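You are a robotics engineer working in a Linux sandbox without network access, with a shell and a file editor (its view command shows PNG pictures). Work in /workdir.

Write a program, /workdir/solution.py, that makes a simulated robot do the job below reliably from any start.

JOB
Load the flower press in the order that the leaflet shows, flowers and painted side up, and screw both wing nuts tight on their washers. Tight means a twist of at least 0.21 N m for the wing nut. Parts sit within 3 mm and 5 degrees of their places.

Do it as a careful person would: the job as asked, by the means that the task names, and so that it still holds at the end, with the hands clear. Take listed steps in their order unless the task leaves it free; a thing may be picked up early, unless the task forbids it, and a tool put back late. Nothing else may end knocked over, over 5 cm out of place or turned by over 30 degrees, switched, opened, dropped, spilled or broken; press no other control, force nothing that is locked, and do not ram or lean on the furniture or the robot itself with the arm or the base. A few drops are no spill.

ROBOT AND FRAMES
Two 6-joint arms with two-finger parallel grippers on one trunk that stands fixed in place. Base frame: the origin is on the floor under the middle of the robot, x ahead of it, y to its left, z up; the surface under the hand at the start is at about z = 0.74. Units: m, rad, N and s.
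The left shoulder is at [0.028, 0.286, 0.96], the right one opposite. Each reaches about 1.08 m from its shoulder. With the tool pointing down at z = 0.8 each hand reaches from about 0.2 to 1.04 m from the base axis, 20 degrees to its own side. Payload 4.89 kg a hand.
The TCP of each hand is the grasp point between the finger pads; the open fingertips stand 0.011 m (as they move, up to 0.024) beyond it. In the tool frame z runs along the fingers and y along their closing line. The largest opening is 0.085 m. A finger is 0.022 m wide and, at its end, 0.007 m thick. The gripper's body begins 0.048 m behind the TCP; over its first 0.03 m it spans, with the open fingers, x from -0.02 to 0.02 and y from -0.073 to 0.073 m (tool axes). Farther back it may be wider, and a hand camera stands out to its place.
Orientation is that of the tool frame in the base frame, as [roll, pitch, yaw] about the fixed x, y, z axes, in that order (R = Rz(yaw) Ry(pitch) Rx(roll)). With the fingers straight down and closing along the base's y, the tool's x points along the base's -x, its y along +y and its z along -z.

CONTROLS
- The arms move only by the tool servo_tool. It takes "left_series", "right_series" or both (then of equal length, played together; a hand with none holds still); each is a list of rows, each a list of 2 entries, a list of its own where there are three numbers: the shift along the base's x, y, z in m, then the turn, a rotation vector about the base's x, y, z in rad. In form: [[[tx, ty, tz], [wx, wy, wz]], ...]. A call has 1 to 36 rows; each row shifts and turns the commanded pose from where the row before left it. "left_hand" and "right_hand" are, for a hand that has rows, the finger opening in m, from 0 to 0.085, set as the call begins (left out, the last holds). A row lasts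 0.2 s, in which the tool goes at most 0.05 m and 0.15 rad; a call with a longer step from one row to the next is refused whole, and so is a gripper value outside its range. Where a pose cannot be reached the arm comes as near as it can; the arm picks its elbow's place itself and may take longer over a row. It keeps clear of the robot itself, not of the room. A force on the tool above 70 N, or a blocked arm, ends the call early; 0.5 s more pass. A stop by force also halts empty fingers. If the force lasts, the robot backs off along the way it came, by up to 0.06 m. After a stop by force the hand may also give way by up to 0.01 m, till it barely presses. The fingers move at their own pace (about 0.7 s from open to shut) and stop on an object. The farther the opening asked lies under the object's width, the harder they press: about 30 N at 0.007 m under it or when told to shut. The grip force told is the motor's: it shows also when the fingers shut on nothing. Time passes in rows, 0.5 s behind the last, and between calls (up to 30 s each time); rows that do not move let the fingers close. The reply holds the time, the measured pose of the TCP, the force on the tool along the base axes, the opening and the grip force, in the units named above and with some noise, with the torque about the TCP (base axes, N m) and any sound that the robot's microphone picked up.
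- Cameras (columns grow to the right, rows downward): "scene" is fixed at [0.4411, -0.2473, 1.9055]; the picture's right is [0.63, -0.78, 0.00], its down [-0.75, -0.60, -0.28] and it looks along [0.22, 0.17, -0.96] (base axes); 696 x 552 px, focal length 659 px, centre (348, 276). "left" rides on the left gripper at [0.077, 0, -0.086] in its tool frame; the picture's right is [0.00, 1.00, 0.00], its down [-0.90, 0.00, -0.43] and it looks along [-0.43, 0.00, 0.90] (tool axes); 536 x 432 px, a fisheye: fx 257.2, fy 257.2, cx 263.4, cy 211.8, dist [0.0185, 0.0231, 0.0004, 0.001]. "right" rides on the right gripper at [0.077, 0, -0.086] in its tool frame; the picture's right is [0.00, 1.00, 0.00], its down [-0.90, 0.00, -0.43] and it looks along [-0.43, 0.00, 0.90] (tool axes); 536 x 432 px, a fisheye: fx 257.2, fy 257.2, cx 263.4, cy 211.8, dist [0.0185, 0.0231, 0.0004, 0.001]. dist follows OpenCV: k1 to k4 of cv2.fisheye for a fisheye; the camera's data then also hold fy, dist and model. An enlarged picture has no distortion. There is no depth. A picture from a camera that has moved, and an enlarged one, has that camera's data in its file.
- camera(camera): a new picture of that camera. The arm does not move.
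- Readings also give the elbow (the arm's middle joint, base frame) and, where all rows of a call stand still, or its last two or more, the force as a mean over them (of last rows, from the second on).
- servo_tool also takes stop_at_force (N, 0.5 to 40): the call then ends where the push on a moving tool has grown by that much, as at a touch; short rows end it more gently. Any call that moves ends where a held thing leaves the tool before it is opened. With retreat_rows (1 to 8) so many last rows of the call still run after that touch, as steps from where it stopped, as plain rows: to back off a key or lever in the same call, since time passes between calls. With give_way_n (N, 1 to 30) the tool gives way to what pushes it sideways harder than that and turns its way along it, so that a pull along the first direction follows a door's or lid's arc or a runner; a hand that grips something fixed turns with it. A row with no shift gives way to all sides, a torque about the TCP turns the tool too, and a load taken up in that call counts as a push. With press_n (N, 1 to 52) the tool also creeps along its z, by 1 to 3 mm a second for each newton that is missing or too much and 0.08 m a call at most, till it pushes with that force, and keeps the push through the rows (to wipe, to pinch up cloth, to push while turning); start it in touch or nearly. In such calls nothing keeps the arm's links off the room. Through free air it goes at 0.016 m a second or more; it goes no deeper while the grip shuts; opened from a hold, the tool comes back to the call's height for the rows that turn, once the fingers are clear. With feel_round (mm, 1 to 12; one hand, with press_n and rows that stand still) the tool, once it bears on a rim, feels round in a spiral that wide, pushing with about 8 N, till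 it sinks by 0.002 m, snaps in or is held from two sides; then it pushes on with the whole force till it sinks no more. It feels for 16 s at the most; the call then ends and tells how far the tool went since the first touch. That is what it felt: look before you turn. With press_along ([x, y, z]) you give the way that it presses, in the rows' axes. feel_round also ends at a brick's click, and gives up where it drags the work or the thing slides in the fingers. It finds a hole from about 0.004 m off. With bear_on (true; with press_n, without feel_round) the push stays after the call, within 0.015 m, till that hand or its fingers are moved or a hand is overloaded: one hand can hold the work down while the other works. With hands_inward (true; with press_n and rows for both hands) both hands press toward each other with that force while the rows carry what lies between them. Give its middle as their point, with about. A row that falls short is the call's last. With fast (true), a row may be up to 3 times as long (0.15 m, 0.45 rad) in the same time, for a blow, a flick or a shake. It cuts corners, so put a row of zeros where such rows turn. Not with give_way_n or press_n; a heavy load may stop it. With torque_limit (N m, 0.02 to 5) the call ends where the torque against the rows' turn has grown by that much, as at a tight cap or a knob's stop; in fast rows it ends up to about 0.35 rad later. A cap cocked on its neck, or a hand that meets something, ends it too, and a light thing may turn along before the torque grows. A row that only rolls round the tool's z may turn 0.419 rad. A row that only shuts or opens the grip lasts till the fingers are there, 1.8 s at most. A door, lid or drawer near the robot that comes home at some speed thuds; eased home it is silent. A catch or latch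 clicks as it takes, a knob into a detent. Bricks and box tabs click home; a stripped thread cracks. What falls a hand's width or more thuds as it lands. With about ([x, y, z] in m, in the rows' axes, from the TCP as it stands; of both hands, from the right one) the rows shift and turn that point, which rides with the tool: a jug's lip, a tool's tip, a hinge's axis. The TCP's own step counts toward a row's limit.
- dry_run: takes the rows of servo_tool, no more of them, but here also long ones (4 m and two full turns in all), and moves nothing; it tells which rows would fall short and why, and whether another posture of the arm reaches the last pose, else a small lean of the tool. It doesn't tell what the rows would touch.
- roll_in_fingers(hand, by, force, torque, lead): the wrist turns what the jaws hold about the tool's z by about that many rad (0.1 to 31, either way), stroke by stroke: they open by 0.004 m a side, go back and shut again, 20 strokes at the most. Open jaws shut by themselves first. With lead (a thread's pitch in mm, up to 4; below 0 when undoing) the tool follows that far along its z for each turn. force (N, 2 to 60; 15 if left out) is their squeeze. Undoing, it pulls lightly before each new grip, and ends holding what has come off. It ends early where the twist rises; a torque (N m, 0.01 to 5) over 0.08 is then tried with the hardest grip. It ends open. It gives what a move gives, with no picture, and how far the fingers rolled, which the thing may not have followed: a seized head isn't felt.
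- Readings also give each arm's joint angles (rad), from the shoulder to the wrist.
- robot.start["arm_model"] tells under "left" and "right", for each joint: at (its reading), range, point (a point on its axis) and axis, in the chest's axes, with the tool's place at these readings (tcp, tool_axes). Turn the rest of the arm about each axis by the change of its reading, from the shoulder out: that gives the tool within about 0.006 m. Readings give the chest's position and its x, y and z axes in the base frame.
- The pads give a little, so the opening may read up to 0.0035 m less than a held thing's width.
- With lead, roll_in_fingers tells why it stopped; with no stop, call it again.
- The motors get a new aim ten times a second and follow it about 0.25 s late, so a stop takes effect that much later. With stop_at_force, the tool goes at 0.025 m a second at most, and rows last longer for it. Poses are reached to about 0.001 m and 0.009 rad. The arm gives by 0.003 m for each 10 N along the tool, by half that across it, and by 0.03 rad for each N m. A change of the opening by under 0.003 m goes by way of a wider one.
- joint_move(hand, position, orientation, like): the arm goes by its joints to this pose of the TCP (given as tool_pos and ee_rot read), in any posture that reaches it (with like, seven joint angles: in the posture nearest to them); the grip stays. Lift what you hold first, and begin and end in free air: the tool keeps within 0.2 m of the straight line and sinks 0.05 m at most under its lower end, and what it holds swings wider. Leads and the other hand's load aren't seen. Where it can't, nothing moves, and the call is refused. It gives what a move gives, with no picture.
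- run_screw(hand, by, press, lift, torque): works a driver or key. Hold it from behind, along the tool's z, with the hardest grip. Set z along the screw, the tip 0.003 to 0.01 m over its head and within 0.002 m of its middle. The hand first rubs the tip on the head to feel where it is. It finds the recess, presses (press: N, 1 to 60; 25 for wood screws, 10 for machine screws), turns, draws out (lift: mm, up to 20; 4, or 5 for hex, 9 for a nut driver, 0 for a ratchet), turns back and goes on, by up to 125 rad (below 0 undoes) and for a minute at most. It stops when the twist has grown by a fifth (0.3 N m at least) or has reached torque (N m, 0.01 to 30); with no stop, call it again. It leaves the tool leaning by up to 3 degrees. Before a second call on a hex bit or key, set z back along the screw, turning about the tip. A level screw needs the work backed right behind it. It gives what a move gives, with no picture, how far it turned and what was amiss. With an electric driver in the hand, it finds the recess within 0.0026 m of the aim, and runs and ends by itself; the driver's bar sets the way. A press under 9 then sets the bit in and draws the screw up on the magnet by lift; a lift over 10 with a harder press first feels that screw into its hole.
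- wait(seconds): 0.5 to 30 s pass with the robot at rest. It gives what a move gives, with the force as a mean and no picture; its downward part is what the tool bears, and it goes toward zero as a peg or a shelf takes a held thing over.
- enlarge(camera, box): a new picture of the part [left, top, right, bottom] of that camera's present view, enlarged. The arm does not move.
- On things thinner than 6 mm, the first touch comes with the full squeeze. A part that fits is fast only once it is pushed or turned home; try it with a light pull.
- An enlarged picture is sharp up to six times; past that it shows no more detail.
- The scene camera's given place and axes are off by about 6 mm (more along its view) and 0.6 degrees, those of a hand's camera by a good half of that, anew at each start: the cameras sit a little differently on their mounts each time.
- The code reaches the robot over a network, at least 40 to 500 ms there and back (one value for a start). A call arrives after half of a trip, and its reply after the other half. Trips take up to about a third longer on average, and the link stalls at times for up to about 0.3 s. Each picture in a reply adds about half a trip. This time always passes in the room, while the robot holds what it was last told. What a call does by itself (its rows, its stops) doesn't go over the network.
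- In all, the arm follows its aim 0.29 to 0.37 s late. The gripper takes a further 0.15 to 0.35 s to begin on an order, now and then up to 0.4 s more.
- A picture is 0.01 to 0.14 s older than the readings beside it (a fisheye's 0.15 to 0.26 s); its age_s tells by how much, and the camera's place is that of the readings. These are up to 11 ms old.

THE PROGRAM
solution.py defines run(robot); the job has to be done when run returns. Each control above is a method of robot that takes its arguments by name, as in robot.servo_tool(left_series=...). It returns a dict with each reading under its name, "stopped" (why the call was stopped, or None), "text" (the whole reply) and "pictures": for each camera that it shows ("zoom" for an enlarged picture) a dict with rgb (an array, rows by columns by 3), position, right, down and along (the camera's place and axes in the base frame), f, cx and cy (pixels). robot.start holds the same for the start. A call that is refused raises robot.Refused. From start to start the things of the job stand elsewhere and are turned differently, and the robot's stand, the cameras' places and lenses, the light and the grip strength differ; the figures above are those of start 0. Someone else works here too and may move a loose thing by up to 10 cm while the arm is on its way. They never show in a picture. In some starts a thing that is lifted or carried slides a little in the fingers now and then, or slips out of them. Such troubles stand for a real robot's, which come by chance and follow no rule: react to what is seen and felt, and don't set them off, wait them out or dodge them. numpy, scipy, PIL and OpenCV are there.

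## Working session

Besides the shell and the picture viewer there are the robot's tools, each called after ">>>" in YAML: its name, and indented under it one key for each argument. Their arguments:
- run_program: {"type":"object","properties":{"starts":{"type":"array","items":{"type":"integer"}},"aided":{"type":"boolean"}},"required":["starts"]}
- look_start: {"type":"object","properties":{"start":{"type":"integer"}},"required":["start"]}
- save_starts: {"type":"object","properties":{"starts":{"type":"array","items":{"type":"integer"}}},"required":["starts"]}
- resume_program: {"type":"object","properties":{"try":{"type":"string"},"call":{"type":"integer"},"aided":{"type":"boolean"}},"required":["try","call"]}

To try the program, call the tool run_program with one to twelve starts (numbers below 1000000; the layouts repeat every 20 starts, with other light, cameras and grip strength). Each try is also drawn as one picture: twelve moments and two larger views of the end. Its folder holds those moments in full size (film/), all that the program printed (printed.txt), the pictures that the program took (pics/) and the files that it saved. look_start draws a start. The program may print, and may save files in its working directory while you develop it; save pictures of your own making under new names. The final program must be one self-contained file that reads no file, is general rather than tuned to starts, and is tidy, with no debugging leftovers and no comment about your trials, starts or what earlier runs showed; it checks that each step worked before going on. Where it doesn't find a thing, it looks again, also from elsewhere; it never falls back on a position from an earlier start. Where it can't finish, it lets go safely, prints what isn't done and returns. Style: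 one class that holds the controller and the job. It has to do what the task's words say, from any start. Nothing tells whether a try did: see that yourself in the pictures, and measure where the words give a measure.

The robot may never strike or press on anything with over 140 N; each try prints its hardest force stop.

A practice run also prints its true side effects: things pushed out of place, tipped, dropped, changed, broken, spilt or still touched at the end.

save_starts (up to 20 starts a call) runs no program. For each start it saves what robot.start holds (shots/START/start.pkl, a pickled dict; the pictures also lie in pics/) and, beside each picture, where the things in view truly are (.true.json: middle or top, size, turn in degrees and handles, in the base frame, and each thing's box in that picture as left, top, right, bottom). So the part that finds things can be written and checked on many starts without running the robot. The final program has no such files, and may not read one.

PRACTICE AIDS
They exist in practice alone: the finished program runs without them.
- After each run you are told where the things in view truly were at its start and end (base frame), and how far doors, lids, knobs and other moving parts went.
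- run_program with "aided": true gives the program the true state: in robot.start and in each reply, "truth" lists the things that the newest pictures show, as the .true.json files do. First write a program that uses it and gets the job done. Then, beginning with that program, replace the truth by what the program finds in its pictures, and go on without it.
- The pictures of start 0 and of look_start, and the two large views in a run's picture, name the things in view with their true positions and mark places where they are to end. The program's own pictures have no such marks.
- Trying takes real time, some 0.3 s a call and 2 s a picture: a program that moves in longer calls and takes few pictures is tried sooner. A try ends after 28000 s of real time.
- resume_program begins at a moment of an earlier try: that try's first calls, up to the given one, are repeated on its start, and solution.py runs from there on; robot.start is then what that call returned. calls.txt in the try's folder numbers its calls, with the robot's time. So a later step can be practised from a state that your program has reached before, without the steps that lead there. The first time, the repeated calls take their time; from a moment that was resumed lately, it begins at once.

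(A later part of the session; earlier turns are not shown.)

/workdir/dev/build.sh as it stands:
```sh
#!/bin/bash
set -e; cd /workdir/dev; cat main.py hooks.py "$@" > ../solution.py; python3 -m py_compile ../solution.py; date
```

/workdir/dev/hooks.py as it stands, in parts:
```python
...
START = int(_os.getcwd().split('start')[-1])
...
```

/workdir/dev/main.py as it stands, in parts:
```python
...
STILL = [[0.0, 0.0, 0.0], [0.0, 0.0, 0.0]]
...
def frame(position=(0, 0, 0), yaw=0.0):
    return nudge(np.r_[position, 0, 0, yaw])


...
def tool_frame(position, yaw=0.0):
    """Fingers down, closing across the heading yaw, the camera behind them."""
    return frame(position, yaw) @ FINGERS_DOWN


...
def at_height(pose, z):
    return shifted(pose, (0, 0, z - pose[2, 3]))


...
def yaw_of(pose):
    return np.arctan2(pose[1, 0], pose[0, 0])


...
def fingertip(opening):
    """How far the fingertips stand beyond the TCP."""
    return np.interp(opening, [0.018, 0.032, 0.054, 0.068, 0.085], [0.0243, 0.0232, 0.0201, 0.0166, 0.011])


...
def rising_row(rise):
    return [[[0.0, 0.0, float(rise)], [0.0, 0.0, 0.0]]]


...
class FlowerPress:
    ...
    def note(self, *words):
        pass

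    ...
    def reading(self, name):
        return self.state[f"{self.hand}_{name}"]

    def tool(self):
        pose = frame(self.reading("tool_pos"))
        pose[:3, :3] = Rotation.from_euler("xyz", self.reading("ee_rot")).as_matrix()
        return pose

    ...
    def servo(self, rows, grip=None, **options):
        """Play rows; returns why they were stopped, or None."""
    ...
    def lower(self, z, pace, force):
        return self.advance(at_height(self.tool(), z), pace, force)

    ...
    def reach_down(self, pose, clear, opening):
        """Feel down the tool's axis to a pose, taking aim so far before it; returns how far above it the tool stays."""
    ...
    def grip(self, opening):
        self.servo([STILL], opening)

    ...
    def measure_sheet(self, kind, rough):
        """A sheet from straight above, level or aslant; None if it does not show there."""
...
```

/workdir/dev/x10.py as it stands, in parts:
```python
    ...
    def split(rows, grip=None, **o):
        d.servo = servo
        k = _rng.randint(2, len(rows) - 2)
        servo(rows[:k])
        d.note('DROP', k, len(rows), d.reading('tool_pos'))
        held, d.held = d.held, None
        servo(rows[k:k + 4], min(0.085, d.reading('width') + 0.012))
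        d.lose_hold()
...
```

>>> run_program:
  starts: [72,73,74,75,76,77,78,79,80,81,82,83]
  aided: true

```text
start 72: the program ran to its end; ended at 645 s after 333 calls; force stops 0; side effects: none; picture: runs/022_start72/film.png
truly, at the start (base frame, m): flower press base middle [0.749, 0.054, 0.77], turned 37.0 degrees; corrugated spacer middle [0.794, 0.249, 0.764], turned 7.0 degrees; flower blotter middle [0.784, 0.327, 0.763], turned 7.0 degrees; pink blotter middle [0.755, -0.151, 0.763], turned 13.0 degrees; corrugated spacer middle [0.772, -0.227, 0.764], turned 13.0 degrees; flower blotter middle [0.807, -0.379, 0.763], turned 13.0 degrees; pink blotter middle [0.765, 0.481, 0.763], turned 7.0 degrees; corrugated spacer middle [0.775, 0.404, 0.764], turned 7.0 degrees; press top board middle [0.79, -0.303, 0.767], turned 13.0 degrees; washer middle [0.675, 0.252, 0.762], turned -83.0 degrees; washer middle [0.644, -0.194, 0.762], turned -77.0 degrees; wing nut middle [0.581, 0.002, 0.749], turned -29.0 degrees; wing nut middle [0.612, 0.136, 0.749], turned 74.0 degrees; blotter tray middle [0.758, 0.363, 0.753], turned -83.0 degrees; spacer tray middle [0.76, -0.27, 0.753], turned -77.0 degrees
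truly, at the end (base frame, m): flower press base middle [0.749, 0.055, 0.77], turned 37.0 degrees; corrugated spacer middle [0.749, 0.056, 0.759], turned 37.0 degrees; flower blotter middle [0.749, 0.055, 0.762], turned 37.0 degrees; pink blotter middle [0.749, 0.056, 0.771], turned 37.0 degrees; corrugated spacer middle [0.748, 0.055, 0.774], turned 37.0 degrees; flower blotter middle [0.749, 0.056, 0.77], turned 37.0 degrees; pink blotter middle [0.749, 0.055, 0.764], turned 37.0 degrees; corrugated spacer middle [0.749, 0.056, 0.767], turned 37.0 degrees; press top board middle [0.749, 0.055, 0.781], turned 37.0 degrees; washer middle [0.675, 0.252, 0.762], turned -83.0 degrees; washer middle [0.644, -0.193, 0.762], turned -77.0 degrees; wing nut middle [0.581, 0.002, 0.749], turned -29.0 degrees; wing nut middle [0.612, 0.136, 0.749], turned 74.0 degrees; spacer tray middle [0.759, -0.269, 0.753], turned -77.0 degrees; flower press leaflet middle [1.078, -0.011, 0.873], turned -87.0 degrees; blotter tray middle [0.758, 0.363, 0.753], turned -83.0 degrees

start 73: the program ran to its end; ended at 919 s after 434 calls; force stops 0; side effects: none; picture: runs/022_start73/film.png
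truly, at the start (base frame, m): flower press base middle [0.572, -0.062, 0.77], turned 31.0 degrees; corrugated spacer middle [0.713, 0.094, 0.764], turned -2.0 degrees; flower blotter middle [0.716, 0.172, 0.763], turned -2.0 degrees; pink blotter middle [0.676, -0.259, 0.763], turned 8.0 degrees; corrugated spacer middle [0.687, -0.337, 0.764], turned 8.0 degrees; flower blotter middle [0.71, -0.491, 0.763], turned 8.0 degrees; pink blotter middle [0.722, 0.328, 0.763], turned -2.0 degrees; corrugated spacer middle [0.719, 0.25, 0.764], turned -2.0 degrees; press top board middle [0.699, -0.414, 0.767], turned 8.0 degrees; washer middle [0.596, 0.115, 0.762], turned -92.0 degrees; washer middle [0.562, -0.293, 0.762], turned -82.0 degrees; wing nut middle [0.661, 0.471, 0.749], turned -152.0 degrees; wing nut middle [0.714, -0.064, 0.749], turned 52.0 degrees; blotter tray middle [0.696, 0.211, 0.753], turned -92.0 degrees; spacer tray middle [0.671, -0.378, 0.753], turned -82.0 degrees
truly, at the end (base frame, m): flower press base middle [0.572, -0.062, 0.77], turned 31.0 degrees; corrugated spacer middle [0.714, 0.106, 0.765], turned -3.0 degrees; flower blotter middle [0.719, 0.143, 0.758], turned -3.0 degrees; pink blotter middle [0.572, -0.063, 0.764], turned 31.0 degrees; corrugated spacer middle [0.572, -0.062, 0.767], turned 31.0 degrees; flower blotter middle [0.572, -0.061, 0.762], turned 31.0 degrees; pink blotter middle [0.723, 0.329, 0.763], turned -3.0 degrees; corrugated spacer middle [0.572, -0.063, 0.759], turned 31.0 degrees; press top board middle [0.699, -0.414, 0.767], turned 8.0 degrees; washer middle [0.594, 0.119, 0.762], turned -93.0 degrees; washer middle [0.562, -0.293, 0.762], turned -82.0 degrees; wing nut middle [0.661, 0.471,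 0.749], turned -152.0 degrees; wing nut middle [0.714, -0.064, 0.749], turned 52.0 degrees; blotter tray middle [0.695, 0.213, 0.753], turned -93.0 degrees; first type tray middle [0.705, 0.19, 0.538], turned -90.0 degrees; wood letter n middle [0.613, 0.12, 0.55], turned -90.0 degrees

start 74: the program ran to its end; ended at 391 s after 197 calls; force stops 0; side effects: none; picture: runs/022_start74/film.png
truly, at the start (base frame, m): flower press base middle [0.635, -0.116, 0.77], turned -11.0 degrees; corrugated spacer middle [0.705, 0.111, 0.764], turned 19.0 degrees; flower blotter middle [0.68, 0.185, 0.763], turned 19.0 degrees; pink blotter middle [0.712, -0.318, 0.763], turned -7.0 degrees; corrugated spacer middle [0.703, -0.396, 0.764], turned -7.0 degrees; flower blotter middle [0.685, -0.551, 0.763], turned -7.0 degrees; pink blotter middle [0.63, 0.333, 0.763], turned 19.0 degrees; corrugated spacer middle [0.655, 0.259, 0.764], turned 19.0 degrees; press top board middle [0.694, -0.473, 0.767], turned -7.0 degrees; washer middle [0.588, 0.09, 0.762], turned -71.0 degrees; washer middle [0.593, -0.321, 0.762], turned -97.0 degrees; wing nut middle [0.489, -0.09, 0.749], turned 40.0 degrees; wing nut middle [0.573, -0.211, 0.749], turned 41.0 degrees; blotter tray middle [0.647, 0.215, 0.753], turned -71.0 degrees; spacer tray middle [0.677, -0.432, 0.753], turned -97.0 degrees
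truly, at the end (base frame, m): flower press base middle [0.635, -0.116, 0.77], turned -11.0 degrees; corrugated spacer middle [0.704, 0.112, 0.764], turned 18.0 degrees; flower blotter middle [0.635, -0.116, 0.762], turned -10.0 degrees; pink blotter middle [0.712, -0.318, 0.763], turned -7.0 degrees; corrugated spacer middle [0.703, -0.396, 0.764], turned -7.0 degrees; flower blotter middle [0.685, -0.551, 0.763], turned -7.0 degrees; pink blotter middle [0.617, -0.015, 0.741], turned -6.0 degrees; corrugated spacer middle [0.634, -0.117, 0.759], turned -11.0 degrees; press top board middle [0.694, -0.473, 0.767], turned -7.0 degrees; washer middle [0.587, 0.091, 0.762], turned -72.0 degrees; washer middle [0.593, -0.321, 0.762], turned -97.0 degrees; wing nut middle [0.489, -0.09, 0.749], turned 40.0 degrees; wing nut middle [0.573, -0.211, 0.749], turned 41.0 degrees; blotter tray middle [0.646, 0.216, 0.753], turned -72.0 degrees; spacer tray middle [0.677, -0.432, 0.753], turned -97.0 degrees; flower press leaflet middle [0.972, -0.059, 0.873], turned -87.0 degrees

start 75: the program ran to its end; ended at 347 s after 212 calls; force stops 0; side effects: none; picture: runs/022_start75/film.png
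truly, at the start (base frame, m): flower press base middle [0.755, -0.013, 0.77], turned -177.0 degrees; corrugated spacer middle [0.734, 0.15, 0.764], turned 3.0 degrees; flower blotter middle [0.73, 0.228, 0.763], turned 3.0 degrees; pink blotter middle [0.713, -0.192, 0.763], turned -1.0 degrees; corrugated spacer middle [0.712, -0.27, 0.764], turned -1.0 degrees; flower blotter middle [0.709, -0.426, 0.763], turned -1.0 degrees; pink blotter middle [0.722, 0.384, 0.763], turned 3.0 degrees; corrugated spacer middle [0.726, 0.306, 0.764], turned 3.0 degrees; press top board middle [0.71, -0.348, 0.767], turned -1.0 degrees; washer middle [0.616, 0.161, 0.762], turned -87.0 degrees; washer middle [0.595, -0.207, 0.762], turned -91.0 degrees; wing nut middle [0.542, -0.034, 0.749], turned 112.0 degrees; wing nut middle [0.774, -0.556, 0.749], turned 87.0 degrees; spacer tray middle [0.689, -0.308, 0.753], turned -91.0 degrees; blotter tray middle [0.706, 0.266, 0.753], turned -87.0 degrees
truly, at the end (base frame, m): flower press base middle [0.755, -0.013, 0.77], turned -177.0 degrees; corrugated spacer middle [0.735, 0.149, 0.764], turned 3.0 degrees; flower blotter middle [0.73, 0.228, 0.763], turned 3.0 degrees; pink blotter middle [0.713, -0.192, 0.763], turned -1.0 degrees; corrugated spacer middle [0.712, -0.27, 0.764], turned -1.0 degrees; flower blotter middle [0.709, -0.426, 0.763], turned -1.0 degrees; pink blotter middle [0.722, 0.383, 0.763], turned 3.0 degrees; corrugated spacer middle [0.742, 0.15, 0.768], turned 2.0 degrees; press top board middle [0.71, -0.348, 0.767], turned -1.0 degrees; washer middle [0.616, 0.161, 0.762], turned -87.0 degrees; washer middle [0.595, -0.207, 0.762], turned -91.0 degrees; wing nut middle [0.542, -0.034, 0.749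], turned 112.0 degrees; wing nut middle [0.774, -0.556, 0.749], turned 87.0 degrees; blotter tray middle [0.706, 0.265, 0.753], turned -87.0 degrees; flower press leaflet middle [1.019, 0.031, 0.873], turned -107.0 degrees; spacer tray middle [0.689, -0.308, 0.753], turned -91.0 degrees

start 76: the program ran to its end; ended at 567 s after 311 calls; force stops 0; side effects: none; picture: runs/022_start76/film.png
truly, at the start (base frame, m): flower press base middle [0.688, -0.11, 0.77], turned -78.0 degrees; corrugated spacer middle [0.749, 0.108, 0.764], turned 8.0 degrees; flower blotter middle [0.739, 0.185, 0.763], turned 8.0 degrees; pink blotter middle [0.749, -0.274, 0.763], turned 1.0 degrees; corrugated spacer middle [0.75, -0.352, 0.764], turned 1.0 degrees; flower blotter middle [0.753, -0.508, 0.763], turned 1.0 degrees; pink blotter middle [0.719, 0.34, 0.763], turned 8.0 degrees; corrugated spacer middle [0.729, 0.263, 0.764], turned 8.0 degrees; press top board middle [0.752, -0.43, 0.767], turned 1.0 degrees; washer middle [0.63, 0.109, 0.762], turned -82.0 degrees; washer middle [0.631, -0.293, 0.762], turned -89.0 degrees; wing nut middle [0.52, 0.08, 0.749], turned 140.0 degrees; wing nut middle [0.756, -0.62, 0.749], turned -36.0 degrees; blotter tray middle [0.712, 0.221, 0.753], turned -82.0 degrees; spacer tray middle [0.729, -0.391, 0.753], turned -89.0 degrees
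truly, at the end (base frame, m): flower press base middle [0.74, -0.192, 0.77], turned -90.0 degrees; corrugated spacer middle [0.75, 0.11, 0.764], turned 8.0 degrees; flower blotter middle [0.698, -0.206, 0.759], turned -53.0 degrees; pink blotter middle [0.76, -0.33, 0.763], turned 0.0 degrees; corrugated spacer middle [0.76, -0.406, 0.764], turned 0.0 degrees; flower blotter middle [0.761, -0.562, 0.763], turned 0.0 degrees; pink blotter middle [0.73, -0.068, 0.755], turned -37.0 degrees; corrugated spacer middle [0.74, -0.191, 0.759], turned -90.0 degrees; press top board middle [0.761, -0.484, 0.766], turned 0.0 degrees; washer middle [0.63, 0.109, 0.762], turned -82.0 degrees; washer middle [0.643, -0.348, 0.762], turned -89.0 degrees; wing nut middle [0.52, 0.08, 0.749], turned 140.0 degrees; wing nut middle [0.756, -0.62, 0.749], turned -36.0 degrees; spacer tray middle [0.739, -0.447, 0.753], turned -90.0 degrees

start 77: the program ran to its end; ended at 807 s after 420 calls; force stops 0; side effects: none; picture: runs/022_start77/film.png
truly, at the start (base frame, m): flower press base middle [0.676, 0.022, 0.77], turned 150.0 degrees; corrugated spacer middle [0.683, 0.202, 0.764], turned -5.0 degrees; flower blotter middle [0.689, 0.28, 0.763], turned -5.0 degrees; pink blotter middle [0.7, -0.16, 0.763], turned -5.0 degrees; corrugated spacer middle [0.693, -0.238, 0.764], turned -5.0 degrees; flower blotter middle [0.681, -0.394, 0.763], turned -5.0 degrees; pink blotter middle [0.703, 0.435, 0.763], turned -5.0 degrees; corrugated spacer middle [0.696, 0.358, 0.764], turned -5.0 degrees; press top board middle [0.687, -0.316, 0.767], turned -5.0 degrees; washer middle [0.566, 0.229, 0.762], turned -95.0 degrees; washer middle [0.581, -0.168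, 0.762], turned -95.0 degrees; wing nut middle [0.485, 0.388, 0.749], turned 23.0 degrees; wing nut middle [0.494, -0.268, 0.749], turned 17.0 degrees; blotter tray middle [0.671, 0.321, 0.753], turned -95.0 degrees; spacer tray middle [0.668, -0.275, 0.753], turned -95.0 degrees
truly, at the end (base frame, m): flower press base middle [0.675, 0.022, 0.77], turned 150.0 degrees; corrugated spacer middle [0.67, 0.225, 0.759], turned -4.0 degrees; flower blotter middle [0.675, 0.021, 0.762], turned -30.0 degrees; pink blotter middle [0.7, -0.16, 0.763], turned -5.0 degrees; corrugated spacer middle [0.693, -0.238, 0.764], turned -5.0 degrees; flower blotter middle [0.681, -0.394, 0.763], turned -5.0 degrees; pink blotter middle [0.624, 0.4, 0.757], turned -1.0 degrees; corrugated spacer middle [0.676, 0.022, 0.759], turned -30.0 degrees; press top board middle [0.687, -0.316, 0.767], turned -5.0 degrees; washer middle [0.551, 0.226, 0.762], turned -91.0 degrees; washer middle [0.581, -0.168, 0.762], turned -95.0 degrees; wing nut middle [0.485, 0.388, 0.749], turned 23.0 degrees; wing nut middle [0.494, -0.268, 0.749], turned 17.0 degrees; blotter tray middle [0.654, 0.318, 0.753], turned -94.0 degrees; spacer tray middle [0.668, -0.275, 0.753], turned -95.0 degrees

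start 78: the program ran to its end; ended at 470 s after 264 calls; force stops 0; side effects: none; picture: runs/022_start78/film.png
truly, at the start (base frame, m): flower press base middle [0.57, 0.017, 0.77], turned -94.0 degrees; corrugated spacer middle [0.57, 0.203, 0.764], turned 4.0 degrees; flower blotter middle [0.565, 0.281, 0.763], turned 4.0 degrees; pink blotter middle [0.566, -0.164, 0.763], turned 1.0 degrees; corrugated spacer middle [0.567, -0.242, 0.764], turned 1.0 degrees; flower blotter middle [0.569, -0.398, 0.763], turned 1.0 degrees; pink blotter middle [0.554, 0.436, 0.763], turned 4.0 degrees; corrugated spacer middle [0.56, 0.359, 0.764], turned 4.0 degrees; press top board middle [0.568, -0.32, 0.767], turned 1.0 degrees; washer middle [0.451, 0.212, 0.762], turned -86.0 degrees; washer middle [0.448, -0.182, 0.762], turned -89.0 degrees; wing nut middle [0.386, -0.005, 0.749], turned -130.0 degrees; wing nut middle [0.46, -0.055, 0.749], turned -170.0 degrees; spacer tray middle [0.545, -0.281, 0.753], turned -89.0 degrees; blotter tray middle [0.54, 0.318, 0.753], turned -86.0 degrees; flower press leaflet middle [0.865, -0.081, 0.873], turned -87.0 degrees
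truly, at the end (base frame, m): flower press base middle [0.57, 0.017, 0.77], turned -94.0 degrees; corrugated spacer middle [0.57, 0.203, 0.764], turned 4.0 degrees; flower blotter middle [0.541, 0.029, 0.762], turned 86.0 degrees; pink blotter middle [0.566, -0.164, 0.763], turned 1.0 degrees; corrugated spacer middle [0.567, -0.242, 0.764], turned 1.0 degrees; flower blotter middle [0.571, 0.016, 0.764], turned 86.0 degrees; pink blotter middle [0.554, 0.436, 0.763], turned 4.0 degrees; corrugated spacer middle [0.57, 0.018, 0.759], turned 86.0 degrees; press top board middle [0.568, -0.32, 0.767], turned 1.0 degrees; washer middle [0.451, 0.212, 0.762], turned -86.0 degrees; washer middle [0.448, -0.182, 0.762], turned -89.0 degrees; wing nut middle [0.386, -0.005, 0.749], turned -130.0 degrees; wing nut middle [0.46, -0.055, 0.749], turned -170.0 degrees; spacer tray middle [0.545, -0.281, 0.753], turned -89.0 degrees; blotter tray middle [0.54, 0.318, 0.753], turned -86.0 degrees

start 79: the program ran to its end; ended at 281 s after 184 calls; force stops 0; side effects: none; picture: runs/022_start79/film.png
truly, at the start (base frame, m): flower press base middle [0.68, 0.012, 0.77], turned 148.0 degrees; corrugated spacer middle [0.744, 0.171, 0.764], turned -3.0 degrees; flower blotter middle [0.747, 0.249, 0.763], turned -3.0 degrees; pink blotter middle [0.717, -0.145, 0.763], turned -1.0 degrees; corrugated spacer middle [0.715, -0.223, 0.764], turned -1.0 degrees; flower blotter middle [0.712, -0.379, 0.763], turned -1.0 degrees; pink blotter middle [0.754, 0.405, 0.763], turned -3.0 degrees; corrugated spacer middle [0.751, 0.327, 0.764], turned -3.0 degrees; press top board middle [0.713, -0.301, 0.767], turned -1.0 degrees; washer middle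 [0.627, 0.193, 0.762], turned -93.0 degrees; washer middle [0.599, -0.16, 0.762], turned -91.0 degrees; wing nut middle [0.542, 0.347, 0.749], turned -105.0 degrees; wing nut middle [0.534, -0.12, 0.749], turned 161.0 degrees; spacer tray middle [0.692, -0.262, 0.753], turned -91.0 degrees; blotter tray middle [0.727, 0.289, 0.753], turned -93.0 degrees
truly, at the end (base frame, m): flower press base middle [0.681, 0.012, 0.77], turned 148.0 degrees; corrugated spacer middle [0.743, 0.169, 0.767], turned -4.0 degrees; flower blotter middle [0.714, 0.214, 0.764], turned -4.0 degrees; pink blotter middle [0.717, -0.145, 0.763], turned -1.0 degrees; corrugated spacer middle [0.715, -0.223, 0.764], turned -1.0 degrees; flower blotter middle [0.712, -0.379, 0.763], turned -1.0 degrees; pink blotter middle [0.754, 0.402, 0.763], turned -3.0 degrees; corrugated spacer middle [0.681, 0.012, 0.759], turned -32.0 degrees; press top board middle [0.713, -0.301, 0.767], turned -1.0 degrees; washer middle [0.626, 0.19, 0.762], turned -93.0 degrees; washer middle [0.599, -0.16, 0.762], turned -91.0 degrees; wing nut middle [0.542, 0.347, 0.749], turned -105.0 degrees; wing nut middle [0.534, -0.12, 0.749], turned 161.0 degrees; blotter tray middle [0.727, 0.285, 0.753], turned -93.0 degrees; flower press leaflet middle [1.027, 0.031, 0.873], turned -105.0 degrees; spacer tray middle [0.692, -0.262, 0.753], turned -91.0 degrees

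start 80: the program ran to its end; ended at 437 s after 247 calls; force stops 0; side effects: none; picture: runs/022_start80/film.png
truly, at the start (base frame, m): flower press base middle [0.777, -0.057, 0.77], turned 37.0 degrees; corrugated spacer middle [0.726, 0.104, 0.764], turned -3.0 degrees; flower blotter middle [0.73, 0.182, 0.763], turned -3.0 degrees; pink blotter middle [0.719, -0.217, 0.763], turned -2.0 degrees; corrugated spacer middle [0.716, -0.295, 0.764], turned -2.0 degrees; flower blotter middle [0.709, -0.451, 0.763], turned -2.0 degrees; pink blotter middle [0.739, 0.338, 0.763], turned -3.0 degrees; corrugated spacer middle [0.735, 0.26, 0.764], turned -3.0 degrees; press top board middle [0.713, -0.373, 0.767], turned -2.0 degrees; washer middle [0.609, 0.128, 0.762], turned -93.0 degrees; washer middle [0.6, -0.229, 0.762], turned -92.0 degrees; wing nut middle [0.741, 0.455, 0.749], turned -106.0 degrees; wing nut middle [0.768, -0.568, 0.749], turned -155.0 degrees; blotter tray middle [0.711, 0.222, 0.753], turned -93.0 degrees; spacer tray middle [0.692, -0.333, 0.753], turned -92.0 degrees
truly, at the end (base frame, m): flower press base middle [0.776, -0.058, 0.77], turned 37.0 degrees; corrugated spacer middle [0.777, -0.058, 0.767], turned 36.0 degrees; flower blotter middle [0.776, -0.057, 0.762], turned 37.0 degrees; pink blotter middle [0.719, -0.219, 0.763], turned -2.0 degrees; corrugated spacer middle [0.716, -0.297, 0.764], turned -2.0 degrees; flower blotter middle [0.727, -0.339, 0.764], turned 1.0 degrees; pink blotter middle [0.776, -0.057, 0.764], turned 37.0 degrees; corrugated spacer middle [0.777, -0.057, 0.759], turned 36.0 degrees; press top board middle [0.715, -0.368, 0.769], turned 2.0 degrees; washer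 middle [0.609, 0.128, 0.762], turned -93.0 degrees; washer middle [0.6, -0.232, 0.762], turned -92.0 degrees; wing nut middle [0.741, 0.455, 0.749], turned -106.0 degrees; wing nut middle [0.768, -0.568, 0.749], turned -155.0 degrees; spacer tray middle [0.692, -0.336, 0.753], turned -92.0 degrees; flower press leaflet middle [1.0, -0.016, 0.873], turned -88.0 degrees; second type tray middle [0.755, -0.3, 0.538], turned -90.0 degrees

start 81: the program ran to its end; ended at 745 s after 398 calls; force stops 0; side effects: none; picture: runs/022_start81/film.png
truly, at the start (base frame, m): flower press base middle [0.622, -0.094, 0.77], turned 161.0 degrees; corrugated spacer middle [0.655, 0.136, 0.764], turned 20.0 degrees; flower blotter middle [0.628, 0.209, 0.763], turned 20.0 degrees; pink blotter middle [0.661, -0.268, 0.763], turned -15.0 degrees; corrugated spacer middle [0.641, -0.344, 0.764], turned -15.0 degrees; flower blotter middle [0.601, -0.494, 0.763], turned -15.0 degrees; pink blotter middle [0.575, 0.356, 0.763], turned 20.0 degrees; corrugated spacer middle [0.602, 0.283, 0.764], turned 20.0 degrees; press top board middle [0.621, -0.419, 0.766], turned -15.0 degrees; washer middle [0.539, 0.112, 0.762], turned -70.0 degrees; washer middle [0.543, -0.254, 0.762], turned -105.0 degrees; wing nut middle [0.484, 0.238, 0.757], turned 89.0 degrees; wing nut middle [0.481, -0.444, 0.757], turned 147.0 degrees; blotter tray middle [0.594, 0.239, 0.753], turned -70.0 degrees; spacer tray middle [0.61, -0.376, 0.753], turned -105.0 degrees; flower press leaflet middle [0.909, -0.164, 0.873], turned -84.0 degrees
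truly, at the end (base frame, m): flower press base middle [0.631, -0.053, 0.77], turned 141.0 degrees; corrugated spacer middle [0.657, 0.132, 0.767], turned 20.0 degrees; flower blotter middle [0.649, 0.058, 0.741], turned 2.0 degrees; pink blotter middle [0.631, -0.053, 0.764], turned -39.0 degrees; corrugated spacer middle [0.631, -0.054, 0.767], turned -39.0 degrees; flower blotter middle [0.631, -0.052, 0.762], turned -39.0 degrees; pink blotter middle [0.575, 0.356, 0.763], turned 20.0 degrees; corrugated spacer middle [0.631, -0.052, 0.759], turned -39.0 degrees; press top board middle [0.621, -0.419, 0.767], turned -15.0 degrees; washer middle [0.538, 0.112, 0.762], turned -70.0 degrees; washer middle [0.543, -0.254, 0.762], turned -105.0 degrees; wing nut middle [0.484, 0.238, 0.757], turned 89.0 degrees; wing nut middle [0.481, -0.444, 0.757], turned 147.0 degrees; blotter tray middle [0.594, 0.239, 0.753], turned -70.0 degrees; spacer tray middle [0.61, -0.375, 0.753], turned -105.0 degrees; flower press leaflet middle [0.92, -0.17, 0.873], turned -85.0 degrees

start 82: the program ran to its end; ended at 664 s after 311 calls; force stops 0; side effects: none; picture: runs/022_start82/film.png
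truly, at the start (base frame, m): flower press base middle [0.606, -0.099, 0.77], turned -168.0 degrees; corrugated spacer middle [0.654, 0.082, 0.764], turned -8.0 degrees; flower blotter middle [0.665, 0.159, 0.763], turned -8.0 degrees; pink blotter middle [0.674, -0.305, 0.763], turned -1.0 degrees; corrugated spacer middle [0.674, -0.383, 0.764], turned -1.0 degrees; flower blotter middle [0.672, -0.539, 0.763], turned -1.0 degrees; pink blotter middle [0.687, 0.314, 0.763], turned -8.0 degrees; corrugated spacer middle [0.676, 0.236, 0.764], turned -8.0 degrees; press top board middle [0.673, -0.461, 0.767], turned -1.0 degrees; washer middle [0.54, 0.115, 0.762], turned -98.0 degrees; washer middle [0.556, -0.32, 0.762], turned -91.0 degrees; wing nut middle [0.456, -0.016, 0.749], turned -22.0 degrees; wing nut middle [0.739, -0.221, 0.749], turned -142.0 degrees; spacer tray middle [0.651, -0.421, 0.753], turned -91.0 degrees; blotter tray middle [0.649, 0.201, 0.753], turned -98.0 degrees; flower press leaflet middle [0.931, -0.153, 0.873], turned -97.0 degrees
truly, at the end (base frame, m): flower press base middle [0.606, -0.099, 0.77], turned -168.0 degrees; corrugated spacer middle [0.656, 0.094, 0.775], turned -8.0 degrees; flower blotter middle [0.665, 0.159, 0.763], turned -8.0 degrees; pink blotter middle [0.605, -0.099, 0.764], turned 12.0 degrees; corrugated spacer middle [0.607, -0.099, 0.759], turned 12.0 degrees; flower blotter middle [0.606, -0.098, 0.762], turned 12.0 degrees; pink blotter middle [0.687, 0.313, 0.763], turned -8.0 degrees; corrugated spacer middle [0.645, 0.101, 0.775], turned -8.0 degrees; press top board middle [0.673, -0.461, 0.767], turned -1.0 degrees; washer middle [0.54, 0.114, 0.762], turned -98.0 degrees; washer middle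 [0.556, -0.32, 0.762], turned -91.0 degrees; wing nut middle [0.456, -0.016, 0.749], turned -22.0 degrees; wing nut middle [0.739, -0.221, 0.749], turned -142.0 degrees; spacer tray middle [0.651, -0.421, 0.753], turned -91.0 degrees; flower press leaflet middle [0.931, -0.153, 0.873], turned -97.0 degrees; second type tray middle [0.705, -0.35, 0.538], turned -90.0 degrees

start 83: the program ran to its end; ended at 725 s after 396 calls; force stops 0; side effects: none; picture: runs/022_start83/film.png
truly, at the start (base frame, m): flower press base middle [0.71, -0.023, 0.77], turned 156.0 degrees; corrugated spacer middle [0.672, 0.15, 0.764], turned 7.0 degrees; flower blotter middle [0.662, 0.228, 0.763], turned 7.0 degrees; pink blotter middle [0.71, -0.253, 0.763], turned -19.0 degrees; corrugated spacer middle [0.685, -0.326, 0.764], turned -19.0 degrees; flower blotter middle [0.635, -0.474, 0.763], turned -19.0 degrees; pink blotter middle [0.643, 0.382, 0.763], turned 7.0 degrees; corrugated spacer middle [0.653, 0.305, 0.764], turned 7.0 degrees; press top board middle [0.66, -0.4, 0.767], turned -19.0 degrees; washer middle [0.553, 0.153, 0.762], turned -83.0 degrees; washer middle [0.593, -0.231, 0.762], turned -109.0 degrees; wing nut middle [0.543, -0.093, 0.749], turned -100.0 degrees; wing nut middle [0.515, 0.05, 0.749], turned -170.0 degrees; blotter tray middle [0.636, 0.264, 0.753], turned -83.0 degrees; spacer tray middle [0.652, -0.356, 0.753], turned -109.0 degrees
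truly, at the end (base frame, m): flower press base middle [0.704, -0.03, 0.77], turned 162.0 degrees; corrugated spacer middle [0.673, 0.138, 0.763], turned 7.0 degrees; flower blotter middle [0.62, 0.066, 0.741], turned 12.0 degrees; pink blotter middle [0.71, -0.253, 0.763], turned -19.0 degrees; corrugated spacer middle [0.685, -0.326, 0.764], turned -19.0 degrees; flower blotter middle [0.635, -0.474, 0.763], turned -19.0 degrees; pink blotter middle [0.644, 0.385, 0.763], turned 7.0 degrees; corrugated spacer middle [0.704, -0.031, 0.759], turned -18.0 degrees; press top board middle [0.66, -0.4, 0.767], turned -19.0 degrees; washer middle [0.553, 0.155, 0.762], turned -83.0 degrees; washer middle [0.593, -0.231, 0.762], turned -109.0 degrees; wing nut middle [0.543, -0.093, 0.749], turned -100.0 degrees; wing nut middle [0.514, 0.05, 0.749], turned -165.0 degrees; blotter tray middle [0.636, 0.266, 0.753], turned -83.0 degrees; spacer tray middle [0.652, -0.356, 0.753], turned -109.0 degrees; flower press leaflet middle [0.959, -0.136, 0.873], turned -89.0 degrees
```

```bash
cd /workdir/runs; for s in 72 73 74 75 76 77 78 79 80 81 82 83; do echo "$s: $(grep -h RESULT 022_start$s/log.txt | grep -v 'plain OK 1 ' | sed 's/.*RESULT//' | tr '\n' ';')"; done; cat > ../dev/lg.sh <<'EOF'
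#!/bin/bash
# lg.sh run layer [lines]: the log of one step, short
awk -v n="STEP layer $2" 'index($0,n){p=1} p&&/RESULT/{print; exit} p' /workdir/runs/$1/log.txt | grep -v "settled\|stopped in row.*as much as was asked\|\] base \[" | sed 's/the commanded pose is now the.*\[/[/; s/stopped: stopped in row//; s/ [0-9]*s v/ v/' | awk '/take short/{t=t" "$5"@"$7"/"$9; next} t!=""{print "   takes"t; t=""} {print}' | cut -c1-150 | awk '/DROP/{p=1} p' | head -${3:-30}
EOF
chmod +x ../dev/lg.sh; ../dev/lg.sh 022_start74 3 24;  ../dev/lg.sh 022_start75 1 22
```

```text
72:  1 spacer dropped OK 2 70; 3 pink blotter dropped OK 4 124; 4 spacer dropped OK 2 70; 5 flower blotter dropped OK 2 107; 7 spacer dropped OK 2 66; 8 top board dropped OK 2 68;
73:  1 spacer dropped OK 2 72; 2 flower blotter dropped OK 3 154; 3 pink blotter dropped OK 2 57; 4 spacer dropped OK 2 62; 5 flower blotter dropped FAIL 10 523;
74:  2 flower blotter dropped OK 2 66; 3 pink blotter dropped FAIL 10 226;
75:  1 spacer dropped FAIL 10 290;
76:  1 spacer dropped OK 2 66; 2 flower blotter dropped OK 4 113; 3 pink blotter dropped FAIL 10 330;
77:  2 flower blotter dropped OK 3 239; 3 pink blotter dropped FAIL 10 451;
78:  2 flower blotter dropped FAIL 2 384;
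79:  1 spacer dropped OK 3 84; 2 flower blotter dropped FAIL 10 148;
80:  1 spacer dropped OK 2 76; 4 spacer dropped OK 2 90; 5 flower blotter dropped FAIL 10 135;
81:  1 spacer dropped OK 2 60; 2 flower blotter dropped OK 2 76; 3 pink blotter dropped OK 3 121; 4 spacer dropped OK 2 89; 5 flower blotter plain FAIL 10 349;
82:  1 spacer dropped OK 2 128; 3 pink blotter dropped OK 2 57; 4 spacer plain FAIL 10 394;
83:  1 spacer dropped OK 2 73; 2 flower blotter dropped FAIL 10 598;
[96 v31] DROP 14 18 [0.639, 0.005, 0.825]
[97 v31] SETBACK the part has slipped out of the fingers
[101 v32] placed [ 0.2  0.3 -1.6  3.1  4.3  8.9] support 0.9 colour 0.01
[103 v33] pink blotter [([0.64, -0.008, 0.764], -0.1, 0.9)]
[105 v34] pink blotter [([0.624, -0.014, 0.764], -0.1, 0.81)]
[107 v35] pink blotter [([0.624, -0.016, 0.764], -0.1, 0.81)]
[107 v35] sheet [ 0.6387 -0.0168  0.742 ] -0.099 tilt [-0.006  0.004] support 0.94 colour 1.0
   takes 0.0077@0/0.0
[112 v35] grip 0.0453 1.2 [0.4, 0.2, 2.0] [-0.08  0.   21.74]
[112 v35] SETBACK the part has slipped out of the fingers
[116 v36] placed [ 0.1  0.3 -1.2  3.   4.7  9. ] support 0.91 colour 0.01
[118 v37] pink blotter [([0.643, -0.017, 0.764], -0.1, 0.88)]
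[120 v38] pink blotter [([0.623, -0.015, 0.764], -0.1, 0.81)]
[122 v39] pink blotter [([0.623, -0.015, 0.764], -0.1, 0.81)]
[122 v39] sheet [ 0.6388 -0.0164  0.7419] -0.1 tilt [-0.003  0.013] support 0.95 colour 1.0
   takes 0.0176@-0.04/0.0 0.0079@0.04/0.0
[131 v39] grip 0.0464 0.5 [1.5, -0.2, 3.0] [39.91  0.   21.63]
[131 v39] SETBACK the part has slipped out of the fingers
[135 v40] placed [ 0.1  0.3 -0.7  4.2  5.6  8.6] support 0.86 colour 0.02
[137 v41] pink blotter [([0.636, -0.017, 0.764], -0.1, 0.94)]
[139 v42] pink blotter [([0.636, -0.017, 0.764], -0.1, 0.81)]
[139 v42] sheet [ 0.6382 -0.0171  0.7435] -0.108 tilt [ 0.04  -0.019] support 0.84 colour 1.0
   takes 0.0142@-0.04/0.0 0.0218@-0.07/0.0 0.0063@0.07/0.0
[152 v42] grip 0.0451 1.1 [1.3, 0.2, 2.5] [69.48  0.   19.95]
[44 v18] DROP 8 14 [0.7375, 0.1912, 0.8246]
[45 v18] SETBACK the part has slipped out of the fingers
[49 v19] placed [ -0.5  -0.1  -3.   -2.7 -15.8  -5. ] support 0.21 colour 0.76
[51 v20] spacer [([0.736, 0.149, 0.766], 0.05, 0.67), ([0.77, -0.023, 0.766], 0.05, 0.46)]
[53 v21] spacer [([0.74, 0.149, 0.766], 0.05, 0.6)]
[53 v21] sheet [0.7405 0.1482 0.7691] 0.045 tilt [0.    0.001] support 0.9 colour 0.97
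   takes -0.0006@0/0.0
[58 v21] grip 0.0543 40.3 [-2.5, 2.8, 2.6] [0.07 0.   6.99]
[60 v22] held [-0.34 -0.43  6.67] [10.  3.  8.] support 0.83
[63 v23] held [-0.38 -0.31  5.81] [ 8. 13.  9.] support 0.84
[63 v23] in: short 0.0115
[65 v24] held [-0.4  -0.32  6.22] [12.  4.  8.] support 0.83
[69 v25] held [-0.31 -0.32  6.35] [18.  1.  7.] support 0.78
[69 v25] in: short 0.012
[71 v26] held [-0.25 -0.19  6.47] [21.  3.  7.] support 0.81
[74 v27] held [-0.07 -0.26  5.62] [17. 15.  9.] support 0.74
[74 v27] in: short 0.0121
[76 v28] held [-0.51 -0.55  6.45] [20.  3.  7.] support 0.86
[80 v29] held [-0.51 -0.21  6.19] [24.  4.  6.] support 0.8
[80 v29] in: short 0.0116
[80 v29] SETBACK the spacer does not go onto the bolts
[88 v30] placed [ -1.6  -0.4  -1.9  -6.  -39.8   2.4] support 0.27 colour 0.76
```

```bash
cd /workdir/runs; L=../dev/lg.sh; $L 022_start73 5 26; echo; $L 022_start76 2 24; echo; $L 022_start78 2 16; echo;  $L 022_start79 2 14; echo; $L 022_start80 5 12
```

```text
[79 v26] DROP 6 17 [0.7333, 0.1346, 0.825]
[80 v26] SETBACK the part has slipped out of the fingers
[84 v27] placed [-0.2  0.6 -3.  -6.5 -6.2 -4.8] support 0.57 colour 0.0
[86 v28] flower blotter [([0.734, 0.126, 0.764], -0.16, 0.71)]
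[88 v29] flower blotter [([0.736, 0.126, 0.764], -0.16, 0.6)]
[88 v29] sheet [0.7334 0.1255 0.7683] -0.164 tilt [-0.004  0.008] support 0.95 colour 0.54
   takes 0.0074@0/0.0
[94 v29] grip 0.0463 0.4 [-0.3, -0.2, 1.0] [-0.28  0.   19.64]
[94 v29] SETBACK the part has slipped out of the fingers
[98 v30] placed [-0.1  0.4 -3.   6.7 -6.7 -3.1] support 0.6 colour 0.0
[100 v31] flower blotter [([0.735, 0.13, 0.764], -0.16, 0.72)]
[102 v32] flower blotter [([0.735, 0.13, 0.764], -0.16, 0.59)]
[102 v32] sheet [0.7338 0.1292 0.7679] -0.166 tilt [ 0.009 -0.025] support 0.96 colour 0.53
   takes 0.0077@-0.04/0.0
[109 v32] grip 0.047 0.9 [-0.5, -0.3, 3.9] [-40.21   0.    21.33]
[109 v32] SETBACK the part has slipped out of the fingers
[113 v33] placed [ 0.1  0.5 -2.9 -5.1 -2.8 -3. ] support 0.62 colour 0.0
[115 v34] flower blotter [([0.736, 0.129, 0.764], -0.16, 0.71)]
[117 v35] flower blotter [([0.736, 0.129, 0.764], -0.16, 0.59)]
[117 v35] sheet [0.7336 0.1283 0.768 ] -0.156 tilt [-0.002 -0.007] support 0.94 colour 0.52
   takes 0.0055@0.04/0.0
[123 v35] grip 0.0534 15.0 [0.9, -1.2, 3.2] [40.22  0.   18.17]
[125 v36] held [52.55 -0.15 12.88] [ -2.  55. -28.] support 0.58
[129 v37] held [33.15  0.88 14.59] [ -2.  20. -13.] support 0.58

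[62 v23] DROP 16 18 [0.5586, 0.044, 0.8264]
[63 v23] SETBACK the part has slipped out of the fingers
[67 v24] placed [ 0.9  0.6 -1.3 -1.4 -6.4 -0.5] support 0.42 colour 0.41
[69 v25] flower blotter [([0.56, 0.024, 0.764], 1.47, 0.45)]
[71 v26] flower blotter [([0.56, 0.028, 0.764], 1.52, 0.41)]
[71 v26] sheet [0.5578 0.0275 0.7481] 1.5 tilt [-0.017  0.747] support 0.57 colour 0.66
[73 v27] flower blotter [([0.776, 0.044, 0.764], -1.52, 0.45), ([0.562, 0.024, 0.764], 1.52, 0.41)]
[75 v28] flower blotter [([0.56, 0.028, 0.764], 1.52, 0.41)]
[75 v28] sheet [0.5663 0.0167 0.7896] 1.501 tilt [-0.013 -0.239] support 0.51 colour 0.34
[77 v29] flower blotter [([0.8, 0.04, 0.764], -1.57, 0.31)]
[79 v30] flower blotter [([0.826, 0.038, 0.764], 1.52, 0.31)]
[81 v31] flower blotter []
[84 v32] flower blotter [([0.568, -0.396, 0.764], 0.0, 0.78)]
[86 v33] flower blotter [([0.568, -0.398, 0.764], 0.0, 0.77)]
[86 v33] sheet [ 0.5685 -0.3974  0.765 ] 0.003 tilt [-0.008  0.003] support 1.0 colour 0.77
   takes -0.0001@0/0.0

[94 v29] DROP 5 12 [0.7475, 0.2446, 0.827]
[95 v29] SETBACK the part has slipped out of the fingers
[99 v30] placed [ 0.5  0.4 -2.1 -5.8 -8.1 -5.6] support 0.74 colour 0.0
[101 v31] flower blotter [([0.738, 0.208, 0.764], -0.1, 0.74)]
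[103 v32] flower blotter [([0.74, 0.208, 0.764], -0.1, 0.68)]
[103 v32] sheet [0.739  0.2083 0.7663] -0.097 tilt [ 0.001 -0.057] support 0.99 colour 0.66
   takes 0.0092@0/0.0
[109 v32] grip 0.047 1.5 [0.4, -2.2, 2.6] [-0.04  0.   21.02]
[109 v32] SETBACK the part has slipped out of the fingers
[113 v33] placed [ 0.5  0.3 -2.2 -6.7 -7.1 -5.4] support 0.75 colour 0.0
[115 v34] flower blotter [([0.739, 0.212, 0.764], -0.1, 0.74)]
[117 v35] flower blotter [([0.741, 0.212, 0.764], -0.1, 0.68)]
[117 v35] sheet [0.7395 0.2121 0.7664] -0.09 tilt [-0.001 -0.065] support 0.98 colour 0.63
   takes 0.0075@-0.04/0.07

[181 v54] DROP 7 18 [0.7207, -0.3824, 0.8261]
[182 v54] SETBACK the part has slipped out of the fingers
[186 v55] placed [ -0.1  -0.7  -2.2   1.  -10.2  -1.2] support 0.65 colour 0.0
[188 v56] flower blotter [([0.722, -0.364, 0.764], 0.1, 0.65), ([0.64, -0.15, 0.764], -0.05, 0.5), ([0.828, -0.132, 0.764], 0.63, 0.48)]
[190 v57] flower blotter [([0.722, -0.364, 0.764], 0.1, 0.54)]
[190 v57] sheet [ 0.7226 -0.3633  0.7729] 0.098 tilt [-0.002 -0.001] support 0.96 colour 0.72
   takes 0.0069@0/0.0
[195 v57]  4 (right hand): the held thing left the tool; [0.7219, -0.3624, 0.7944]
[196 v57] grip 0.0452 0.3 [-0.5, -0.3, -0.3] [-0.55  0.   21.56]
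[196 v57] SETBACK the part has slipped out of the fingers
[200 v58] placed [ -0.3  -0.7  -2.2   3.8 -16.4  -0.7] support 0.71 colour 0.0
[202 v59] flower blotter [([0.722, -0.368, 0.764], 0.1, 0.63), ([0.634, -0.148, 0.764], -0.05, 0.51), ([0.828, -0.134, 0.764], 0.63, 0.48)]
```

```bash
cd /workdir/dev; ls ../runs/022_start{74,79}/ck_*; cat > x11.py <<'EOF'
import glob as _g
def _ck(run, call): return (run, max(n for n in (f.split('ck_')[1][:-4] for f in _g.glob(f'/workdir/runs/{run}/ck_*.pkl')) if n.isdigit() and int(n) <= call and [n := n]) if 0 else max(int(n) for n in (f.split('ck_')[1][:-4] for f in _g.glob(f'/workdir/runs/{run}/ck_*.pkl')) if n.isdigit() and int(n) <= call))
EOF
cat > x11.py <<'EOF'
import glob as _g
def _ck(run, call):
    return run, max(int(n) for n in (f.split('ck_')[1][:-4] for f in _g.glob(f'/workdir/runs/{run}/ck_*.pkl')) if n.isdigit() and int(n) <= call)
RESUME = {74: _ck('022_start74', 107), 79: _ck('022_start79', 103)}
def script(d):
    d.hand = 'left'
    kind, sheet = {74: ('pink blotter', frame((0.6387, -0.0168, 0.7635), -0.1)), 79: ('flower blotter', frame((0.739, 0.208, 0.7635), -0.1))}[START]
    def st(tag): d.note('X', tag, 'tip', round((d.tool()[2, 3] - fingertip(d.reading('width')) - sheet[2, 3]) * 1000, 1), 'w', d.reading('width'), d.reading('grasp_force'), d.reading('wrist_force'))
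    for way in 'ABCDEABCDE':
        sheet = d.measure_sheet(kind, at_height(frame(sheet[:3, 3], yaw_of(sheet)), 0.7635))
        opening = 0.06 if way in 'ACD' else 0.058
        grasp = frame(sheet[:3, 3], yaw_of(sheet)) @ tool_frame((0, 0, fingertip(opening) - 0.009))
        d.reach_down(grasp, 0.014, opening); st(way + ' touch')
        if way == 'C': d.servo([STILL] * 4, 0.046, press_n=5)
        if way == 'D': d.servo([STILL] * 4, 0.046, press_n=9)
        if way == 'E': d.servo([STILL] * 4, press_n=5); st('pressed')
        d.grip(0.046); st(way + ' shut')
        z = d.tool()[2, 3]
        d.servo(rising_row(0.005) * 2 + [STILL] * 2); st(way + ' lifted')
        d.lower(z + 0.001, 0.003, 3); d.grip(0.066)
EOF
./build.sh x11.py
```

```text
../runs/022_start74/ck_34.pkl
../runs/022_start74/ck_53.pkl
../runs/022_start74/ck_87.pkl
../runs/022_start74/ck_end.pkl
../runs/022_start79/ck_34.pkl
../runs/022_start79/ck_85.pkl
../runs/022_start79/ck_end.pkl
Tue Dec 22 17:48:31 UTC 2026
```

>>> resume_program:
  try: "022_start74"
  call: 107
  aided: true

```text
start 74: the program ran to its end; ended at 412 s after 112 calls; force stops 0; side effects: none; picture: runs/023_start74/film.png
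truly, at the start (base frame, m): flower press base middle [0.635, -0.116, 0.77], turned -11.0 degrees; corrugated spacer middle [0.705, 0.111, 0.764], turned 19.0 degrees; flower blotter middle [0.68, 0.185, 0.763], turned 19.0 degrees; pink blotter middle [0.712, -0.318, 0.763], turned -7.0 degrees; corrugated spacer middle [0.703, -0.396, 0.764], turned -7.0 degrees; flower blotter middle [0.685, -0.551, 0.763], turned -7.0 degrees; pink blotter middle [0.63, 0.333, 0.763], turned 19.0 degrees; corrugated spacer middle [0.655, 0.259, 0.764], turned 19.0 degrees; press top board middle [0.694, -0.473, 0.767], turned -7.0 degrees; washer middle [0.588, 0.09, 0.762], turned -71.0 degrees; washer middle [0.593, -0.321, 0.762], turned -97.0 degrees; wing nut middle [0.489, -0.09, 0.749], turned 40.0 degrees; wing nut middle [0.573, -0.211, 0.749], turned 41.0 degrees; blotter tray middle [0.647, 0.215, 0.753], turned -71.0 degrees; spacer tray middle [0.677, -0.432, 0.753], turned -97.0 degrees
truly, at the end (base frame, m): flower press base middle [0.635, -0.116, 0.77], turned -11.0 degrees; corrugated spacer middle [0.705, 0.111, 0.764], turned 19.0 degrees; flower blotter middle [0.635, -0.116, 0.762], turned -10.0 degrees; pink blotter middle [0.712, -0.318, 0.763], turned -7.0 degrees; corrugated spacer middle [0.703, -0.396, 0.764], turned -7.0 degrees; flower blotter middle [0.685, -0.551, 0.763], turned -7.0 degrees; pink blotter middle [0.638, -0.02, 0.741], turned -6.0 degrees; corrugated spacer middle [0.634, -0.117, 0.759], turned -11.0 degrees; press top board middle [0.694, -0.473, 0.767], turned -7.0 degrees; washer middle [0.588, 0.09, 0.762], turned -71.0 degrees; washer middle [0.593, -0.321, 0.762], turned -97.0 degrees; wing nut middle [0.489, -0.09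, 0.749], turned 40.0 degrees; wing nut middle [0.573, -0.211, 0.749], turned 41.0 degrees; blotter tray middle [0.647, 0.215, 0.753], turned -71.0 degrees; flower press leaflet middle [0.972, -0.059, 0.873], turned -87.0 degrees; spacer tray middle [0.677, -0.432, 0.753], turned -97.0 degrees
```

>>> resume_program:
  try: "022_start79"
  call: 103
  aided: true

```text
start 79: the program ran to its end; ended at 327 s after 115 calls; force stops 0; side effects: none; picture: runs/024_start79/film.png
truly, at the start (base frame, m): flower press base middle [0.68, 0.012, 0.77], turned 148.0 degrees; corrugated spacer middle [0.744, 0.171, 0.764], turned -3.0 degrees; flower blotter middle [0.747, 0.249, 0.763], turned -3.0 degrees; pink blotter middle [0.717, -0.145, 0.763], turned -1.0 degrees; corrugated spacer middle [0.715, -0.223, 0.764], turned -1.0 degrees; flower blotter middle [0.712, -0.379, 0.763], turned -1.0 degrees; pink blotter middle [0.754, 0.405, 0.763], turned -3.0 degrees; corrugated spacer middle [0.751, 0.327, 0.764], turned -3.0 degrees; press top board middle [0.713, -0.301, 0.767], turned -1.0 degrees; washer middle [0.627, 0.193, 0.762], turned -93.0 degrees; washer middle [0.599, -0.16, 0.762], turned -91.0 degrees; wing nut middle [0.542, 0.347, 0.749], turned -105.0 degrees; wing nut middle [0.534, -0.12, 0.749], turned 161.0 degrees; spacer tray middle [0.692, -0.262, 0.753], turned -91.0 degrees; blotter tray middle [0.727, 0.289, 0.753], turned -93.0 degrees
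truly, at the end (base frame, m): flower press base middle [0.681, 0.012, 0.77], turned 148.0 degrees; corrugated spacer middle [0.745, 0.185, 0.762], turned -3.0 degrees; flower blotter middle [0.74, 0.216, 0.763], turned -3.0 degrees; pink blotter middle [0.717, -0.145, 0.763], turned -1.0 degrees; corrugated spacer middle [0.715, -0.223, 0.764], turned -1.0 degrees; flower blotter middle [0.712, -0.379, 0.763], turned -1.0 degrees; pink blotter middle [0.754, 0.402, 0.763], turned -3.0 degrees; corrugated spacer middle [0.681, 0.012, 0.759], turned -32.0 degrees; press top board middle [0.713, -0.301, 0.767], turned -1.0 degrees; washer middle [0.626, 0.19, 0.762], turned -93.0 degrees; washer middle [0.599, -0.16, 0.762], turned -91.0 degrees; wing nut middle [0.542, 0.347, 0.749], turned -105.0 degrees; wing nut middle [0.534, -0.12, 0.749], turned 161.0 degrees; blotter tray middle [0.727, 0.285, 0.753], turned -93.0 degrees; flower press leaflet middle [1.027, 0.031, 0.873], turned -105.0 degrees; spacer tray middle [0.692, -0.262, 0.753], turned -91.0 degrees
```

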